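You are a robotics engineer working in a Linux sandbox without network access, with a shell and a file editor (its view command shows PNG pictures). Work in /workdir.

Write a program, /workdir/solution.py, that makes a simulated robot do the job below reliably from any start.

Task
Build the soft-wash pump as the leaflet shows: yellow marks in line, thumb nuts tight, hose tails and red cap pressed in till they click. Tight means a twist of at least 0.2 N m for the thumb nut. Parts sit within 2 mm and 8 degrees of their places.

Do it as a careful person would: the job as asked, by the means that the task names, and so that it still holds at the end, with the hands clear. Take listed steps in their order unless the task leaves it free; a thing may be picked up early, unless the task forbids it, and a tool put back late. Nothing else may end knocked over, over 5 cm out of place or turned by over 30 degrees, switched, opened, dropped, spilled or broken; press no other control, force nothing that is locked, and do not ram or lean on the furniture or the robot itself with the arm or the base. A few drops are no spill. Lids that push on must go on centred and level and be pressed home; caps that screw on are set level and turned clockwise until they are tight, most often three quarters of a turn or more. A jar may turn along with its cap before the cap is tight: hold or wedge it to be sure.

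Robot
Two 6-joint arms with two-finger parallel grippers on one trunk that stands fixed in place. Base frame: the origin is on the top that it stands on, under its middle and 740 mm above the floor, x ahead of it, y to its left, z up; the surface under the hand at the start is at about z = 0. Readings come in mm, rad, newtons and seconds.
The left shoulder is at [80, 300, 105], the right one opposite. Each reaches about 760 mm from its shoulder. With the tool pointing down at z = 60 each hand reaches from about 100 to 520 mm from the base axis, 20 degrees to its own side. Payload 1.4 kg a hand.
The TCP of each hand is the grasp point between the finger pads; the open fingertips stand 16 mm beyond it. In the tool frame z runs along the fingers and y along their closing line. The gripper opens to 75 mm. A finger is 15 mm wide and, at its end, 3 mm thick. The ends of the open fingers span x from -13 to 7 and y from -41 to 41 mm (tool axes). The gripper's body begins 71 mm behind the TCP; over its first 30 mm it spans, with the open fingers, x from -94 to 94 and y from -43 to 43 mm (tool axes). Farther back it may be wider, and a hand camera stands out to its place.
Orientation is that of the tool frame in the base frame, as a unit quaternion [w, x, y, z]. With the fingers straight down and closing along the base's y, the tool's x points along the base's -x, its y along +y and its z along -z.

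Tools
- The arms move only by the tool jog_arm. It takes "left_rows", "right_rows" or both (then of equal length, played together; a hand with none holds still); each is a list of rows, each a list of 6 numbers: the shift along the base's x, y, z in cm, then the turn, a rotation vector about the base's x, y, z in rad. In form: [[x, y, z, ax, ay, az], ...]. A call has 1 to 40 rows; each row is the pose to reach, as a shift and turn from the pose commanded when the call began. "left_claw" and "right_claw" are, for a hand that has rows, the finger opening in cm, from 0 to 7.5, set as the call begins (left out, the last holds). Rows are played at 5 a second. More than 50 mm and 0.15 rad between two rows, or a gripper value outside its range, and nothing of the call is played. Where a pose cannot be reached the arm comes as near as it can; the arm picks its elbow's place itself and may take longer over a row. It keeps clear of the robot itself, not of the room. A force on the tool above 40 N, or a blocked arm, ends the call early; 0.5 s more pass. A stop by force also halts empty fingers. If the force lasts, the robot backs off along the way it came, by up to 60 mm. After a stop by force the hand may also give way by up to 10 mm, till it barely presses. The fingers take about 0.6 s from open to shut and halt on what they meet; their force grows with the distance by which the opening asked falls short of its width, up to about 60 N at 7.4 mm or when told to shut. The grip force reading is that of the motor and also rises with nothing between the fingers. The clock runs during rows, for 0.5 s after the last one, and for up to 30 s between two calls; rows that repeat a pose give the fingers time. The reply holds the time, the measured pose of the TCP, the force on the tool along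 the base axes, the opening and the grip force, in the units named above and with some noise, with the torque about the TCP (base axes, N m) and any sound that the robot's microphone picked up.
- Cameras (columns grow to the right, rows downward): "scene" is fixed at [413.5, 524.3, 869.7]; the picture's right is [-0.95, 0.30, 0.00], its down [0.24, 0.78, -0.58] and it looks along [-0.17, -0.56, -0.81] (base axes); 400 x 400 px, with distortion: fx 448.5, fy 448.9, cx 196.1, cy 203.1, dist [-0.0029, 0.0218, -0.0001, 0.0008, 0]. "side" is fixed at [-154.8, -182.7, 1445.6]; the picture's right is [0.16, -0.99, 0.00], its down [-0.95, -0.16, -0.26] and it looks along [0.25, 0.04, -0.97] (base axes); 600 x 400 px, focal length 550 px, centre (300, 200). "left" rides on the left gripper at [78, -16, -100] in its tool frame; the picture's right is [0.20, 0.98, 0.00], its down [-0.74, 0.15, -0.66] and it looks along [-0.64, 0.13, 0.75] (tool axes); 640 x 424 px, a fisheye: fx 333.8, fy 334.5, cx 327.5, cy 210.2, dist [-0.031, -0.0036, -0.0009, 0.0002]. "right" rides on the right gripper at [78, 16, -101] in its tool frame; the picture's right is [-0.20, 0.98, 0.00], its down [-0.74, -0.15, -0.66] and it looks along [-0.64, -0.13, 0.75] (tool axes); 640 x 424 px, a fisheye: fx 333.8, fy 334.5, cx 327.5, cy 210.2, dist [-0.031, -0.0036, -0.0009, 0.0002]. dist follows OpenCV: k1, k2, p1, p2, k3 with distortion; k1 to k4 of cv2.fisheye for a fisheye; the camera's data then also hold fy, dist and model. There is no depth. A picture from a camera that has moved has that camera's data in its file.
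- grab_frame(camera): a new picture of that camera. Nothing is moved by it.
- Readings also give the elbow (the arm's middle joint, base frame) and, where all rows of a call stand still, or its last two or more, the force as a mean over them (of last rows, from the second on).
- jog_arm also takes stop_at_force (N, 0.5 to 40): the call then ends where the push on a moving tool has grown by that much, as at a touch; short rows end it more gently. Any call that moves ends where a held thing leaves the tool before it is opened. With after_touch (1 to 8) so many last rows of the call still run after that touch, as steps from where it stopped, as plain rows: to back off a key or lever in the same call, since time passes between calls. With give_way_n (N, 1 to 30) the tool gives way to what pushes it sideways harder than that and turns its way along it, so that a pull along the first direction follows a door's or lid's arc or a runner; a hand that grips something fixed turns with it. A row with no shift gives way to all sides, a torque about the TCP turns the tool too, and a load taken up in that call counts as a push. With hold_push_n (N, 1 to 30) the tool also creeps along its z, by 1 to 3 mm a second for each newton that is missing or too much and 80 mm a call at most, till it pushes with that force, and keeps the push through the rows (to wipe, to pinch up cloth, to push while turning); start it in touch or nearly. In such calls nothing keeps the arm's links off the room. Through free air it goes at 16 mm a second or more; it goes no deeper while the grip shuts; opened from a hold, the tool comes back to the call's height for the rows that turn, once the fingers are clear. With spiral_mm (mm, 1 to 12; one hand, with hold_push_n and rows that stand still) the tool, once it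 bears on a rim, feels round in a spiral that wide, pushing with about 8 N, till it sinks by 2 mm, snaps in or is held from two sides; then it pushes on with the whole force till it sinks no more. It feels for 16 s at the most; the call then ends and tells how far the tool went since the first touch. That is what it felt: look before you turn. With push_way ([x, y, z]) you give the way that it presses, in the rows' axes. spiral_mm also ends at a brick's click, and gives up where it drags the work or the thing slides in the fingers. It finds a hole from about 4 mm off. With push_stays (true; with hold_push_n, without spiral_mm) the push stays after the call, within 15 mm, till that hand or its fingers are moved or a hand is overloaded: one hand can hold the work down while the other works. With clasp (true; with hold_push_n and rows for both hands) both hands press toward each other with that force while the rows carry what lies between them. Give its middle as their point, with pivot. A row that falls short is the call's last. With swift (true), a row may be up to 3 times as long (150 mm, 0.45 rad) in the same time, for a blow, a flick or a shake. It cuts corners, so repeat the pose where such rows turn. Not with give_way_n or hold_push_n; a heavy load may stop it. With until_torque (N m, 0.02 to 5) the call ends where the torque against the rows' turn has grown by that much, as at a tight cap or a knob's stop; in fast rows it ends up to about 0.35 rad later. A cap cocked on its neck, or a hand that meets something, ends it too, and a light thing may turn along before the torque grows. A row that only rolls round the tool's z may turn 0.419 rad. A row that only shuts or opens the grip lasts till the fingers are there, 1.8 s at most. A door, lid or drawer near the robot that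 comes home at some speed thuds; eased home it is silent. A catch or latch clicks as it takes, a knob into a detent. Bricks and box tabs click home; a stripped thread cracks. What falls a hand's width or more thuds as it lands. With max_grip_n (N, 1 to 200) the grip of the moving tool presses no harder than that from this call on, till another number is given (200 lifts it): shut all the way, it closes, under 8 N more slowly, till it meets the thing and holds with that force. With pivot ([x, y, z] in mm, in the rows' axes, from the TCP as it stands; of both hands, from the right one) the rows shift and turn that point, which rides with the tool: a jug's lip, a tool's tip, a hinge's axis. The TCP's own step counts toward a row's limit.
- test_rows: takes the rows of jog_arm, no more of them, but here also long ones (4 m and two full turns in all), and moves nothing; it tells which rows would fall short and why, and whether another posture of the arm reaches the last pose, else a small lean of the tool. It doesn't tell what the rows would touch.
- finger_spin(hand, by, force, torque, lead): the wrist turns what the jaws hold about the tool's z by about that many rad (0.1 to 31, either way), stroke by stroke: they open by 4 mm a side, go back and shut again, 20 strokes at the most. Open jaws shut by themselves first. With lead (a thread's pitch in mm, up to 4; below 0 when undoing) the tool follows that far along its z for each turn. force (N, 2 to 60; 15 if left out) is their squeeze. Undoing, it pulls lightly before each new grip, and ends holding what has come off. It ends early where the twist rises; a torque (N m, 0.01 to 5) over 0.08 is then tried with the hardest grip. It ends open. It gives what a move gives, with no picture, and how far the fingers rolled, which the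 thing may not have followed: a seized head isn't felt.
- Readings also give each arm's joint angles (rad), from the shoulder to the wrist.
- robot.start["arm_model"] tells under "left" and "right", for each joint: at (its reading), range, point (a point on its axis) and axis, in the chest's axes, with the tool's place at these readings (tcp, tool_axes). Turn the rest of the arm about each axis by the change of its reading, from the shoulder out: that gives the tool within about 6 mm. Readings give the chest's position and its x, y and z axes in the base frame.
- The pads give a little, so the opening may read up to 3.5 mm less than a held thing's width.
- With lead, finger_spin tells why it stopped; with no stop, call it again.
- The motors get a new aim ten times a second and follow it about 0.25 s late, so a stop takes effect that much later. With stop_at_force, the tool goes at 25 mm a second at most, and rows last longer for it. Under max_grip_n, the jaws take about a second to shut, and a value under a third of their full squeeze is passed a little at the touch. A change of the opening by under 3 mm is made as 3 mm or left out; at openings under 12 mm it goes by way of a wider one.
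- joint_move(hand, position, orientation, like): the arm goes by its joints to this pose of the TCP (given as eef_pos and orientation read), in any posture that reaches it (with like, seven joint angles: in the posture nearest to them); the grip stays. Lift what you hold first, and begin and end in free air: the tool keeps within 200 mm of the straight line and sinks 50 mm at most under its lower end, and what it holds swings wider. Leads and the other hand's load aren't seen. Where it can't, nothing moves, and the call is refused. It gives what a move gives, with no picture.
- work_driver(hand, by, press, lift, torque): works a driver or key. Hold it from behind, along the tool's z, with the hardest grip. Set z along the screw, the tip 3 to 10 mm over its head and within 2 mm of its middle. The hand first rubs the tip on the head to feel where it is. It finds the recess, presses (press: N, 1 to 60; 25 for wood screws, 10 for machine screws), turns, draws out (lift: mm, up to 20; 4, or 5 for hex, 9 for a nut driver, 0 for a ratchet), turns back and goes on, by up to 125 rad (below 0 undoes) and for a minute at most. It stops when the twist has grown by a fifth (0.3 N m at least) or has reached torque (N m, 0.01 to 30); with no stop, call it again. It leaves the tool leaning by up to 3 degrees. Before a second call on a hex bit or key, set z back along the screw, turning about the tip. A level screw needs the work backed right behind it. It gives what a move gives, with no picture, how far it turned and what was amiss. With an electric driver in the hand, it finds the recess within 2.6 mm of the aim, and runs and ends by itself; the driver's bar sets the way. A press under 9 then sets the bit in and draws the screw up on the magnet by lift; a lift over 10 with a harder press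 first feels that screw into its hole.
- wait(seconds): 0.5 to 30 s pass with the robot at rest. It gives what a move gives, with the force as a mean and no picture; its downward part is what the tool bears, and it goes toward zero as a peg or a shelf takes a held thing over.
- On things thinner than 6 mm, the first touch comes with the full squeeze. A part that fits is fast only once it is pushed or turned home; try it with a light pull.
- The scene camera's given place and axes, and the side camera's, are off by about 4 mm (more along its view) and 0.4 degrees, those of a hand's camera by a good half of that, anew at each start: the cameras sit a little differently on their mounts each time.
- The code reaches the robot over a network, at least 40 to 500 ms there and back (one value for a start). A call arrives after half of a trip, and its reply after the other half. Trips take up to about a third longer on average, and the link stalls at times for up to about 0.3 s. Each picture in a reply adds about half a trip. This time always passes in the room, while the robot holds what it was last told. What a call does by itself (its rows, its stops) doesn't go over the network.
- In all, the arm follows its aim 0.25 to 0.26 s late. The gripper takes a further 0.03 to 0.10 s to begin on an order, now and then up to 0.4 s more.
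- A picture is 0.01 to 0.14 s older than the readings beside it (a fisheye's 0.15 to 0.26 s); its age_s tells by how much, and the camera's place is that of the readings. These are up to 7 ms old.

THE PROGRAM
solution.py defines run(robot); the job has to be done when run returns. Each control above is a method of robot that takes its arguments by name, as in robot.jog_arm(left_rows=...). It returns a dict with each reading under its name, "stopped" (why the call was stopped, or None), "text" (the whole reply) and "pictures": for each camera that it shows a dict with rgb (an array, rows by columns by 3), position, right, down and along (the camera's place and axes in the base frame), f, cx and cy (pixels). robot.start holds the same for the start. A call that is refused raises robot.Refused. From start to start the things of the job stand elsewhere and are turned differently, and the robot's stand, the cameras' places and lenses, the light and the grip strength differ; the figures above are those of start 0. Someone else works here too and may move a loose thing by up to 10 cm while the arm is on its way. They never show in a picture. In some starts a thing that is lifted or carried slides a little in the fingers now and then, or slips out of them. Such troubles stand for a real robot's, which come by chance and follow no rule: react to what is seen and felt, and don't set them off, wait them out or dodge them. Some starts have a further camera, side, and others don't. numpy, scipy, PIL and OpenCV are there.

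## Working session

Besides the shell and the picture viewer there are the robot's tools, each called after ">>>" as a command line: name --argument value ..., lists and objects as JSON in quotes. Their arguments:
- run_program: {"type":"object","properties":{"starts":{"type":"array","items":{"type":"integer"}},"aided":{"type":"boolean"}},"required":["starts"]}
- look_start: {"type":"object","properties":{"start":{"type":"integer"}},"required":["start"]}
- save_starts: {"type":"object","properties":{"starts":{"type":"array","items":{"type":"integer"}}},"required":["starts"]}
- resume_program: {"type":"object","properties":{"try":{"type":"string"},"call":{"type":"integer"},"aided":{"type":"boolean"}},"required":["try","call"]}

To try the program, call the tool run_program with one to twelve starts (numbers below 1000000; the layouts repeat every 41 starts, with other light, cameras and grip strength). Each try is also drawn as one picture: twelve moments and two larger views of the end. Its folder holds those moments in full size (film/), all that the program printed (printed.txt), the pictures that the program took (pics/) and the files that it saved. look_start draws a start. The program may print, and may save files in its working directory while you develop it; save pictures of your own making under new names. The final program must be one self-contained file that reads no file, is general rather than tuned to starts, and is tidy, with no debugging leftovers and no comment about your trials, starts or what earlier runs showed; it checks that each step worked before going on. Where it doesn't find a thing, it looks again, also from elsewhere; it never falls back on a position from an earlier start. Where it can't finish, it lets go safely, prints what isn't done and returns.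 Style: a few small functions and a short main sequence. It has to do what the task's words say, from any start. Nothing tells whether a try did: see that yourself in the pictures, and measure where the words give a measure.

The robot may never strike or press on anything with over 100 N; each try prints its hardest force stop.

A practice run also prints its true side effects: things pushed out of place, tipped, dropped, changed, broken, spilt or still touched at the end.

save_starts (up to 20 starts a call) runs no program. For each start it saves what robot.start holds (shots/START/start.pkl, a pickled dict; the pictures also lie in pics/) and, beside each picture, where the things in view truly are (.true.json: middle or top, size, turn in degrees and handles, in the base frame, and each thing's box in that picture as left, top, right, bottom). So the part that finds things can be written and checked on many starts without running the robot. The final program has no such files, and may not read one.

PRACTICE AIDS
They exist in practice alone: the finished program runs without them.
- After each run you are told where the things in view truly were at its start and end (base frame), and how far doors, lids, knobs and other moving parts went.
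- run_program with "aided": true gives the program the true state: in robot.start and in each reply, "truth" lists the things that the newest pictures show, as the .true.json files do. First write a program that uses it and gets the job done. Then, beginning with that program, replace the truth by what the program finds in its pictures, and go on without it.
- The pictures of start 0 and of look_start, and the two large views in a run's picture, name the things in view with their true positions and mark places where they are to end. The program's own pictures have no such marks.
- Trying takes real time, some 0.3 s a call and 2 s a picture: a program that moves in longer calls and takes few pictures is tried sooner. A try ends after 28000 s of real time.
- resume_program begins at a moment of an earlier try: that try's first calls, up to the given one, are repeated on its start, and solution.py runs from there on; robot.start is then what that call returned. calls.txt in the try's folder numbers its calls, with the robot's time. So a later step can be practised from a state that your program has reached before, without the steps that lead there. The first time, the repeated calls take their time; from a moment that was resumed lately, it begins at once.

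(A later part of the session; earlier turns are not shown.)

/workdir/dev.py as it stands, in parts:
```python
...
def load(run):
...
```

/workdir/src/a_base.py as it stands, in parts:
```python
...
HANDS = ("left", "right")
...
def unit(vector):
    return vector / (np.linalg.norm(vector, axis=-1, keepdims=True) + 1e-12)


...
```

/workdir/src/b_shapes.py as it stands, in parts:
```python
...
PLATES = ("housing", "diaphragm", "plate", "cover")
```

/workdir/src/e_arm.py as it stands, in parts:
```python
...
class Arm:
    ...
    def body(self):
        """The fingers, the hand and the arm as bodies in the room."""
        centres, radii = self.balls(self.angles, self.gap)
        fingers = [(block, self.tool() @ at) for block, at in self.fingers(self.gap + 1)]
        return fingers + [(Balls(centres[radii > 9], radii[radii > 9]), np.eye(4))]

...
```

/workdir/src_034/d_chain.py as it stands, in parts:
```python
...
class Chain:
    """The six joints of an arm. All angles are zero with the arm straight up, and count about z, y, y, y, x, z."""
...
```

View /workdir/v/a.png

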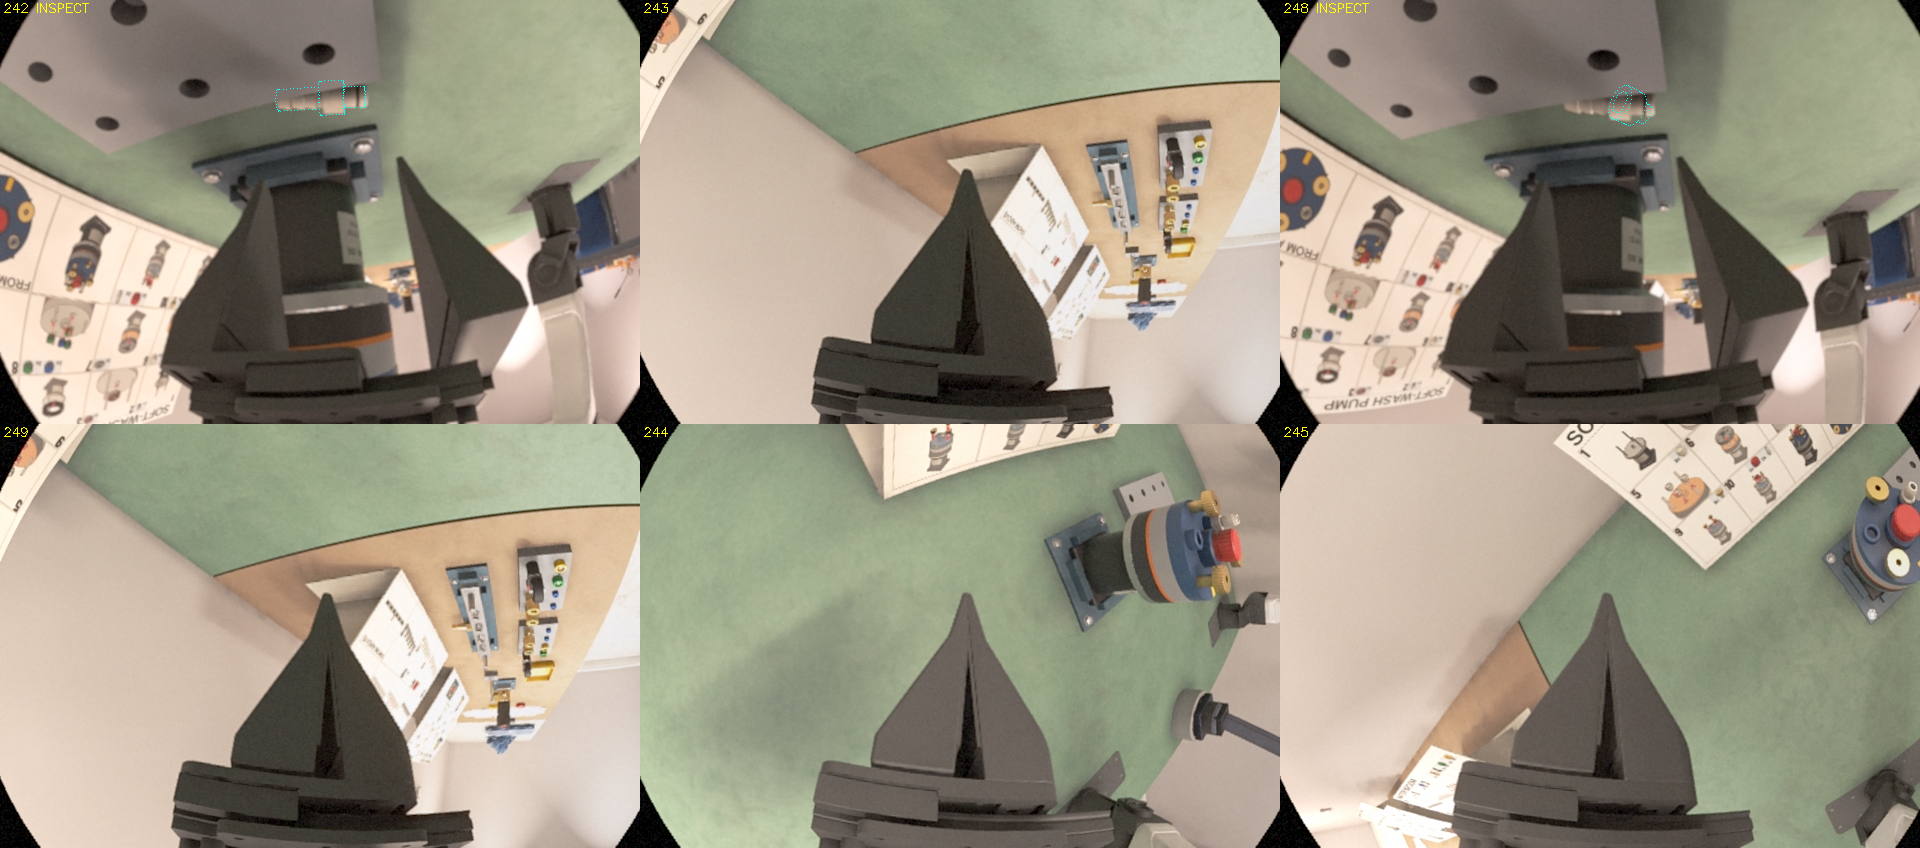

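```bash
cd /workdir && cat q17.py; python3 q17.py 039_start240 306 29 8 242 248 254 260 246 247; cp v/a.png v/b.png;  grep -n "TROUBLE\|SURVEY\|AROUND\|PLAN inlet\|RESCUE" runs/039_start244/notes.txt | cut -c1-130 | tail -50
```

```text
# q17.py RUN x y z n n n : crops about a place, with hues
from dev import *
arms,L=load(sys.argv[1]); p=np.array(list(map(float,sys.argv[2:5]))); scene=checkpoint_of(sorted(glob.glob(f'runs/{sys.argv[1]}/cp_[0-9]*.pkl'),key=lambda f:int(f.split('_')[-1][:-4]))[-1]); ims=[]
COL=np.array([(60,110,60),(90,60,60),(0,0,255),(0,128,255),(0,200,200),(0,255,0),(255,0,0),(200,200,200),(0,0,0)],np.uint8)
for n in [k for x in sys.argv[5:] for k in (range(int(x.split('-')[0]),int(x.split('-')[1])+1) if '-' in x else [int(x)])]:
    s=L[n]; u=s.project(p)
    if not s.shows(u)[0] or np.linalg.norm(s.frame[:3,3]-p)>560: continue
    s.arm=next(a for a in scene.arms if a.name==s.arm.name); s.others=s.e.get('others') if s.e.get('others') is not None else scene.other(s.arm).home; read_hues(scene,s)
    a=draw(s,[],crop=64,sc=3,text=str(n),at=u[0]); M=np.array([[3,0,96-3*u[0,0]],[0,3,96-3*u[0,1]]])
    ims.append(np.vstack([a,cv2.warpAffine(COL[s.hues],M,(192,192),flags=cv2.INTER_NEAREST)]))
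sheet(ims[:16],min(8,len(ims)))
1:c109 SURVEY [20, 21, 22, 23, 24, 25, 27, 28, 29, 30, 31, 32, 33]
270:c389 PLAN inlet left [297.9  94.2   8. ] None
302:c425 PLAN inlet left [472.  -44.2   8. ] None
335:c461 PLAN inlet right [594.6 -83.2   8. ] None
356:c499 TROUBLE the inlet was missed
358:c502 PLAN inlet right [594.2 -85.    8.3] None
361:c507 TROUBLE the inlet is not where it was
362:c521 AROUND [594.2 -85.    8.3] [133, 134, 135]
366:c522 PLAN inlet right [624.1 -58.9   7.7] [ 283.8 -262.9    7.7]
369:c527 TROUBLE the inlet is not where it was
370:c538 AROUND [624.1 -58.9   7.7] [138, 139]
374:c539 PLAN inlet right [624.1 -60.    7.7] [184.6 -66.6   7.7]
377:c544 TROUBLE the inlet is not where it was
378:c555 AROUND [624.1 -60.    7.7] [142, 143]
382:c556 PLAN inlet right [624.4 -58.4   7.7] [ 283.2 -262.8    7.7]
385:c561 TROUBLE the inlet is not where it was
```

View /workdir/v/b.png

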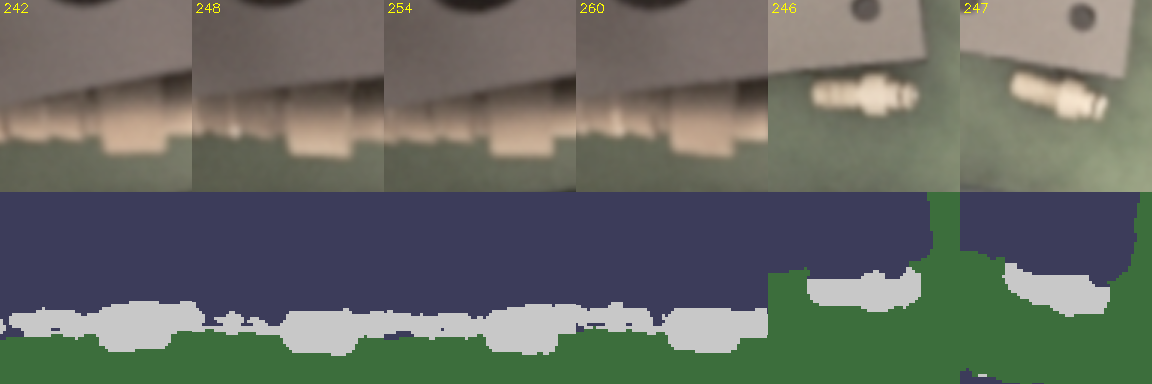

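```bash
cd /workdir && sed -n 334,385p runs/039_start244/notes.txt | cut -c1-170; python3 show.py 039_start244 125-128 131 136 140 144 133 -n 3
```

```text
c461 cost 6.85 0.08 0.75
c461 PLAN inlet right [594.6 -83.2   8. ] None
c467 guesses inlet 0 e0.49 f0.92 a205 =1.39; inlet 90 e0.60 f0.91 a183 =1.31; inlet 0 e0.45 f0.91 a189 =1.27;
c467 #126 INSPECT inlet inlet [ 4.3  0.4 -1.3] 0.00 0.49 0.92
c467 #126 locate inlet [ 0.4  0.2 -1.2 -0.2 -0.2  0. ] sh 0.52/77
c470 #127 locate inlet [ 1.6  0.8 -0.9 -0.  -0.2  0.1] sh 0.49/154
c471 miss [-1.7  0.2 -3.9 -0.2  0.3  0.3]
c473 miss [ 1.7  0.7  2.7  0.1 -0.5  0. ]
c475 miss [ 1.3  0.2  2.6  0.3 -0.4 -0.1]
c477 miss [-0.6 -0.2  1.4 -0.1  0.1 -0.1]
c479 #128 locate inlet [-5.  -1.7  2.6 -0.2  0.4 -0.6] sh 0.61/233
c480 miss [-2.4 -0.7  6.7  0.1 -0.3 -0. ]
c482 miss [ 0.5  0.5  6.4  0.3 -0.6  0. ]
c484 miss [ 0.1  0.2  2.3  0.  -0.3  0.1]
c486 miss [ 0.9 -0.1  0.4 -0.1 -0.1 -0.1]
c487 #129 locate inlet [-2.6 -0.9  1.5  0.1 -0.1  0.1] sh 0.54/233
c488 miss [ 0.8  1.4  0.9  0.2 -0.2  0.1]
c490 miss [ 1.7 -0.5  0.5 -0.3 -0.3 -0.2]
c492 miss [-1.2 -0.4 -3.2  0.   0.4 -0. ]
c494 miss [ 0.3 -0.5 -1.7 -0.3  0.1 -0. ]
c496 #130 locate inlet [ 1.  -0.7 -0.4 -0.4  0.  -0.1] sh 0.44/233
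c497 gap 0.00 15.40 41.10 4.68
c499 TROUBLE the inlet was missed
c502 cost 7.20 0.44 0.75
c502 PLAN inlet right [594.2 -85.    8.3] None
c507 guesses inlet 1 e0.34 f0.12 a-124 =-1.09; inlet 90 e0.32 f0.00 a-166 =-1.65; inlet 90 e0.32 f0.00 a-176 =-1.73;
c507 #131 INSPECT inlet inlet [17.   3.1  4. ] 0.00 0.34 0.12
c507 TROUBLE the inlet is not where it was
c521 AROUND [594.2 -85.    8.3] [133, 134, 135]
c521 guesses inlet 90 e0.74 f0.50 a33 =0.85; inlet 90 e0.69 f0.36 a34 =0.68; inlet 90 e0.66 f0.37 a25 =0.58;
c521 FOUND inlet [624.1 -58.9   7.7] 90.01 0.74 0.50
c522 cost 24.12 1.42 2.38
c522 PLAN inlet right [624.1 -58.9   7.7] [ 283.8 -262.9    7.7]
c527 guesses inlet 90 e0.36 f0.18 a-56 =-0.55; inlet 90 e0.57 f0.24 a-95 =-0.58; inlet 180 e0.43 f0.15 a-68 =-0.61;
c527 #136 INSPECT inlet inlet [15.1 12.5  0. ] 82.21 0.36 0.18
c527 TROUBLE the inlet is not where it was
c538 AROUND [624.1 -58.9   7.7] [138, 139]
c538 guesses inlet 90 e0.77 f0.50 a25 =0.82; inlet 90 e0.73 f0.47 a33 =0.82; inlet 90 e0.54 f0.33 a23 =0.41;
c538 FOUND inlet [624.1 -60.    7.7] 90.01 0.77 0.50
c539 cost 24.16 1.43 2.38
c539 PLAN inlet right [624.1 -60.    7.7] [184.6 -66.6   7.7]
c544 guesses inlet 90 e0.45 f0.25 a-35 =-0.23; inlet 90 e0.56 f0.33 a-63 =-0.25; inlet 90 e0.34 f0.26 a-29 =-0.28;
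c544 #140 INSPECT inlet inlet [11.5 10.1  0. ] 10.51 0.45 0.25
c544 TROUBLE the inlet is not where it was
c555 AROUND [624.1 -60.    7.7] [142, 143]
c555 guesses inlet 90 e0.75 f0.46 a18 =0.70; inlet 90 e0.74 f0.47 a10 =0.63; inlet 90 e0.55 f0.41 a23 =0.49;
c555 FOUND inlet [624.4 -58.4   7.7] 90.01 0.75 0.46
c556 cost 23.83 1.40 2.38
c556 PLAN inlet right [624.4 -58.4   7.7] [ 283.2 -262.8    7.7]
c561 guesses inlet 90 e0.60 f0.31 a-77 =-0.34; inlet 0 e0.43 f0.22 a-62 =-0.41; inlet 90 e0.39 f0.20 a-45 =-0.42;
c561 #144 INSPECT inlet inlet [-0.9  1.9 -0.1] 1.45 0.60 0.31
c561 TROUBLE the inlet is not where it was
```

View /workdir/v/a.png

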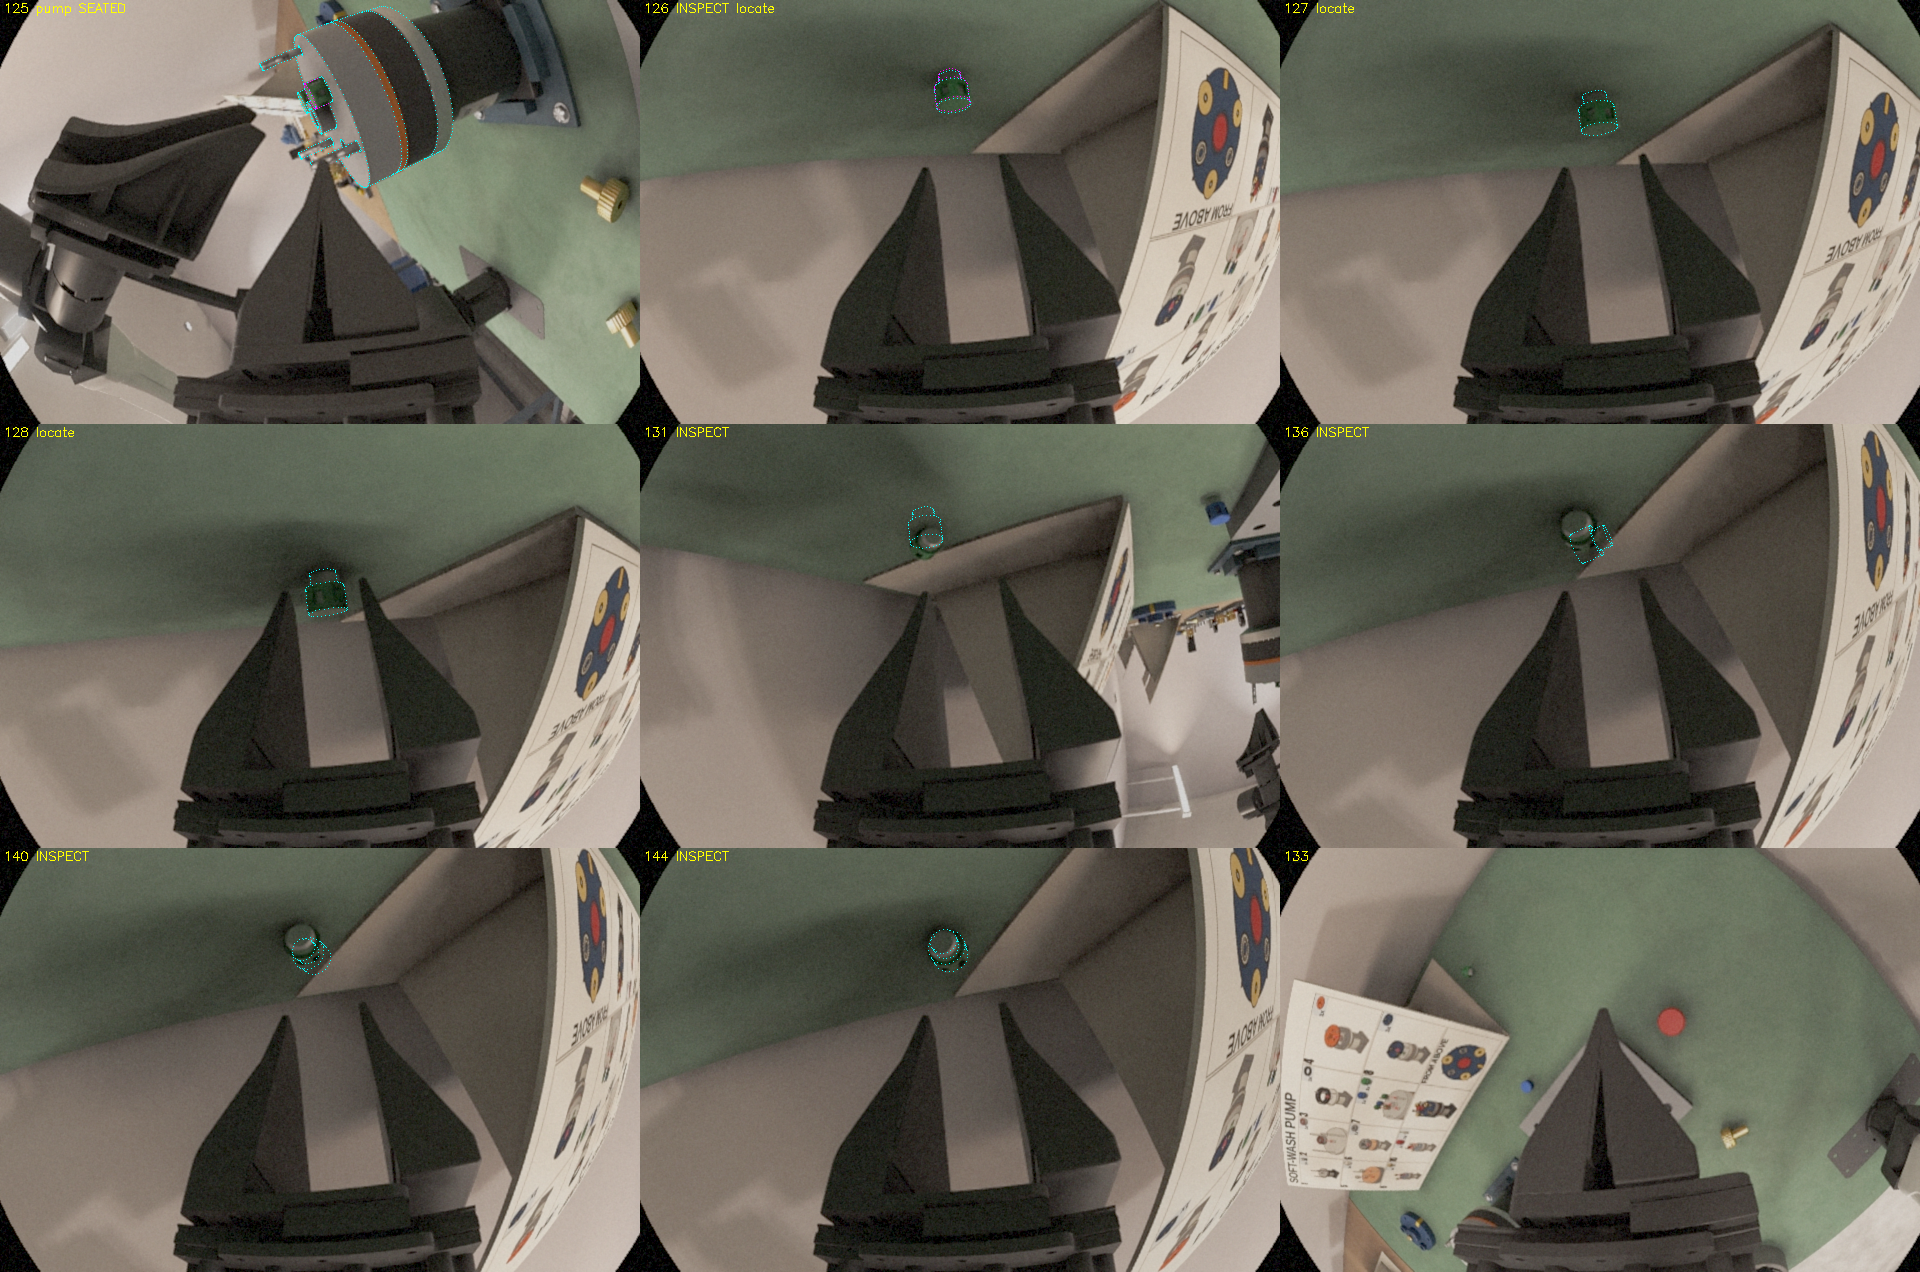

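```bash
cd /workdir && cat pkm.py; grep -c "was missed" runs/03[6-9]*/notes.txt | grep -v ":0"; grep -h "TROUBLE" runs/03[89]*/notes.txt | sed 's/^c[0-9]* //' | sort | uniq -c | sort -rn; cat > q22.py <<'E'
from dev import *
import re
rows=[]
for d in sorted(glob.glob('runs/03[89]_*')):
    st,LOG,M=pickle.load(open(d+'/log.pkl','rb')); ch={h:Chain(st['arm_model'][h],np.array(st['chest position'])) for h in HANDS}
    for n,e in enumerate(LOG):
        if n and any(t.startswith('held') for t in e['text']) and any(t.startswith('locate') for t in LOG[n-1]['text']):
            p=LOG[n-1]; body,frame=p['fits'][-1]; kind=body[0][0]
            if kind in PLATES: continue
            away=p['frame'][:3,3]-frame[:3,3]; elev=np.degrees(np.arcsin(unit(away)[2]))
            t=[t for t in e['text'] if t.startswith('held')][0]
            v=np.array(re.search(r'\[(.*?)\]',t).group(1).split(),float)
            t2=[t for t in LOG[n+1]['text'] if t.startswith('held')] if n+1<len(LOG) else []
            rows.append((elev,np.hypot(*(frame[:2,3]-ch[p['h']].base[:2])),np.linalg.norm(v[:3]),kind))
a=np.array([r[:3] for r in rows])
for lo,hi in ((0,20),(20,30),(30,40),(40,55),(55,90)):
    k=(a[:,0]>=lo)&(a[:,0]<hi); print(lo,hi,k.sum(),np.percentile(a[k,2],[50,90,100]) if k.any() else '')
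for lo,hi in ((0,250),(250,400),(400,480),(480,700)):
    k=(a[:,1]>=lo)&(a[:,1]<hi); print('reach',lo,hi,k.sum(),np.percentile(a[k,2],[50,90,100]) if k.any() else '')
E
python3 q22.py
```

```text
# pkm.py RUN: error of the tool at the grip, for each pick
import re,glob,sys,numpy as np
V=lambda l:np.array(re.search(r'\[(.*?)\]',l).group(1).split(),float)[:3]
rows=[]
for f in sorted(glob.glob(f'runs/{sys.argv[1]}*/notes.txt')):
    L=open(f).read().split('\n')
    for i,l in enumerate(L):
        if ' gap ' in l:
            loc=next(x for x in L[i::-1] if ' locate ' in x); m=next(x for x in L[i::-1] if ' miss ' in x); c=next(x for x in L[i::-1] if ' cost ' in x)
            g,w=map(float,l.split()[2:4]); e=V(m)+V(loc)
            rows.append((np.linalg.norm(e),f[14:17],l.split()[0],loc.split()[3],V(m),V(loc),g-w,c.split()[-1]))
E=np.array([r[0] for r in rows]); print(len(E),np.percentile(E,[25,50,75,90,97]).round(1))
for r in rows:
    if r[6]<-3 or r[0]>4: print('%.1f'%r[0],*r[1:6],'%.1f'%r[6],r[7])
runs/036_start166/notes.txt:2
runs/036_start167/notes.txt:2
runs/036_start172/notes.txt:1
runs/038_start225/notes.txt:1
runs/038_start229/notes.txt:1
runs/038_start232/notes.txt:1
runs/039_start234/notes.txt:1
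runs/039_start243/notes.txt:3
runs/039_start244/notes.txt:1
      9 TROUBLE no inlet was found
      8 TROUBLE the inlet is not where it was
      6 TROUBLE the tail is not where it was
      5 TROUBLE the tail was missed
      5 TROUBLE the left camera did not see the motor well
      5 TROUBLE no nut was found
      2 TROUBLE the tail lies otherwise than was thought
      2 TROUBLE the piston sits badly in the fingers
      2 TROUBLE the nut lies otherwise than was thought
      2 TROUBLE the inlet was missed
      2 TROUBLE the inlet did not go in
      1 TROUBLE the tail did not go in
      1 TROUBLE the right arm found no free way
      1 TROUBLE the piston did not go in
      1 TROUBLE the nut was missed
      1 TROUBLE the nut is not where it was
      1 TROUBLE the inlet lies otherwise than was thought
      1 TROUBLE the housing is not where it was
      1 TROUBLE the cover is not where it was
      1 TROUBLE the bearing is not where it was
0 20 74 [0.37 0.7  1.22]
20 30 67 [0.41 0.94 1.32]
30 40 99 [0.37 0.73 1.2 ]
40 55 13 [0.55 0.99 1.22]
55 90 63 [0.6  1.   1.16]
reach 0 250 63 [0.54 0.85 1.32]
reach 250 400 103 [0.41 0.88 1.16]
reach 400 480 83 [0.37 0.89 1.2 ]
reach 480 700 67 [0.44 0.96 1.22]
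```

```bash
cd /workdir && python3 pkm.py "03[89]"; for r in 038_start225 038_start229 038_start232 039_start234; do echo == $r; grep -B16 "was missed" runs/$r/notes.txt | grep -v guesses | sed 's/  */ /g' | cut -c1-110; done
```

```text
416 [0.8 1.1 1.5 2.1 3.2]
5.3 224 c515 inlet [-1.  -0.6 -2.8] [ 0.1 -0.3 -2.3] -1.0 1.00
2.8 225 c948 tail [ 0.5 -0.1 -1.3] [-0.6 -0.7 -1.4] -42.0 0.50
4.3 229 c403 inlet [1.3 0.7 2.9] [-1.1 -1.5  1.3] -0.8 0.62
23.5 229 c1055 tail [ -0.1  -2.4 -23.4] [ 0.1 -0.2  0. ] -10.4 0.50
4.2 230 c420 inlet [-1.6  0.  -3.2] [ 1.6 -0.4 -1. ] -1.0 0.50
3.0 232 c391 inlet [ 0.8 -0.9 -0.1] [ 0.2 -1.8 -0.8] -15.4 0.75
32.4 234 c810 nut [ -1.    4.7 -34.4] [ 0.  -0.   2.4] 14.0 1.00
6.8 243 c1073 tail [ 0.8  1.2 -4.6] [-0.6  0.4 -2. ] 14.2 1.62
4.8 243 c1137 tail [-2.3 -0.1 -1.9] [-1.7  1.6 -0.2] -5.4 1.62
74.6 243 c1245 tail [-50.3  28.7 -47. ] [-0.1 -0.1  0.1] 9.6 1.50
2.7 244 c497 inlet [ 0.3 -0.5 -1.7] [ 1.  -0.7 -0.4] -15.4 0.75
== 038_start225
c933 RESCUE left 16.80 1.13 [ 0.3 -0.3 -0.3 14.4 11. ]
c933 RESCUE left 10.80 5.35 [ 0.4 -0.3 -0.1 37.3 11.7]
c933 RESCUE left 42.00 -3.46 [-1.8 0.1 -0.8 20.6 12.4]
c933 RESCUE right 10.40 -2.91 [-0.1 0.4 -0.4 3.2 12. ]
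c933 RESCUE right 16.80 -3.04 [ 0. 0.2 -0.3 16.9 12.8]
c933 RESCUE right 10.80 -2.20 [ 0.1 0.1 -0.5 38.4 12.5]
c933 RESCUE right 42.00 -3.46 [ 1.3 -0.1 -0.4 20.5 12.8]
c933 PLAN tail left [481. -91.1 8.4] None
c940 #213 INSPECT tail tail [ 2.7 -7.1 -2.5] 2.31 0.61 0.97
c940 #213 locate tail [-1.3 -4.2 -3. -0.2 -1.1 2.2] sh 0.62/160
c943 #214 locate tail [-0.1 -1.3 3.4 -0. -0. 5.1] sh 0.45/312
c944 miss [-1.8 -3.1 -1. 0.2 -0.1 -0. ]
c946 miss [ 0.5 -0.1 -1.3 -0.1 -0. -0.1]
c947 #215 locate tail [-0.6 -0.7 -1.4 0.2 1.5 -1. ] sh 0.32/467
c948 gap 0.00 42.00 40.40
c950 TROUBLE the tail was missed
== 038_start229
c1037 PLAN tail left [67.5 3.9 8.4] None
c1042 #229 INSPECT tail tail [-0.5 -2.4 1. ] 0.20 0.80 0.99
c1042 #229 locate tail [ 0. -0. 0. 1.4 0. -0. ] sh 0.81/115
c1043 ! left hand out of reach, approached as far as the arm can: row 4 (row 4: the arm would meet the robot's
c1045 #230 locate tail [ 0.4 0.9 0.6 0.7 0. -0.5] sh 0.76/222
c1046 ! left hand out of reach, approached as far as the arm can: row 2 (row 2: the arm would meet the robot's
c1046 miss [ -1.1 -1.6 -23.4 1.3 -0.2 -0.4]
c1048 ! left hand out of reach, approached as far as the arm can: row 1 (row 1: the arm would meet the robot's
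c1048 miss [ -0.4 -1.6 -23.2 1.4 -0.2 -0.3]
c1050 ! left hand out of reach, approached as far as the arm can: row 1 (row 1: the arm would meet the robot's
c1050 miss [ -0.2 -2.6 -22. 0.7 -0.2 -0.4]
c1052 ! left hand out of reach, approached as far as the arm can: row 2 (row 2: the arm would meet the robot's
c1052 miss [ -0.1 -2.4 -23.4 1.2 -0.3 -0. ]
c1054 #231 locate tail [ 0.1 -0.2 0. 0.7 0. 0.1] sh 0.80/323
c1055 gap 0.00 10.40 38.50
c1057 TROUBLE the tail was missed
== 038_start232
c371 #101 part [-0.1 0. -0.5 -0.2 0. -0.2] sh 0.89/209 sh 0.90/209
c371 #102 part [ 0.2 -0.3 -0.2 0. -0.1 0.1] sh 0.92/158 sh 0.92/158
c371 #101 OFFSET plate [ 0.1 0.3 -46.1] [ 0.5 0.5 -0.7] step [-0.1 -0.1 -0.2 -0.1 -0. -0.2] [4.1 2.4 3.3]
c374 #103 pump [-0.7 0.9 -0.3 -0.2 0.4 -0.5] sh 0.83/599
c374 #103 SEATED plate -0.0/0.93 3.4/0.32 4.8/0.31 9.5/0.21 205
c374 CHECKPOINT 7
c377 cost 5.37 0.12 0.75
c377 PLAN inlet left [ 125.2 -194.7 8. ] None
c383 #104 INSPECT inlet inlet [-0.3 3.4 0. ] 0.00 0.70 0.78
c383 #104 locate inlet [ 0. 0.1 -0.5 -0.5 0.2 0.1] sh 0.69/74
c386 #105 locate inlet [ 0.3 1. 0.7 -0.1 -0. 0.2] sh 0.64/152
c387 miss [ 0.5 0.7 -4.8 0.4 0.2 0.2]
c389 miss [ 0.8 -0.9 -0.1 -0.2 0. 0.1]
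c390 #106 locate inlet [ 0.2 -1.8 -0.8 -0.3 0.1 -0.1] sh 0.62/230
c391 gap 0.00 15.40 39.20
c393 TROUBLE the inlet was missed
== 039_start234
c799 ! right hand out of reach, approached as far as the arm can: row 3 (row 3: the arm would meet the robot's
c801 #189 locate nut [ 0.1 -0.2 5. -0.3 0.5 0.5] sh 0.65/285
c802 ! right hand out of reach, approached as far as the arm can: row 2 (row 2: the arm would meet the robot's
c802 miss [ -1.3 5. -34.3 0.1 -0.1 -1.3]
c803 ! right hand out of reach, approached as far as the arm can: row 2 (row 2: the arm would meet the robot's
c804 ! right hand out of reach, approached as far as the arm can: row 2 (row 2: the arm would meet the robot's
c804 miss [ -1.2 5. -34.3 -0. -0. -1.3]
c805 ! right hand out of reach, approached as far as the arm can: row 2 (row 2: the arm would meet the robot's
c806 ! right hand out of reach, approached as far as the arm can: row 2 (row 2: the arm would meet the robot's
c806 miss [ -1.3 5. -34.4 0.1 0. -1.4]
c807 ! right hand out of reach, approached as far as the arm can: row 2 (row 2: the arm would meet the robot's
c808 ! right hand out of reach, approached as far as the arm can: row 2 (row 2: the arm would meet the robot's
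c808 miss [ -1. 4.7 -34.4 0.1 0.1 -1.6]
c809 ! right hand out of reach, approached as far as the arm can: row 2 (row 2: the arm would meet the robot's
c810 #190 locate nut [ 0. -0. 2.4 -0.1 0.3 0.1] sh 0.69/416
c810 gap 39.60 25.60 0.20 32.06
c812 TROUBLE the nut was missed
```

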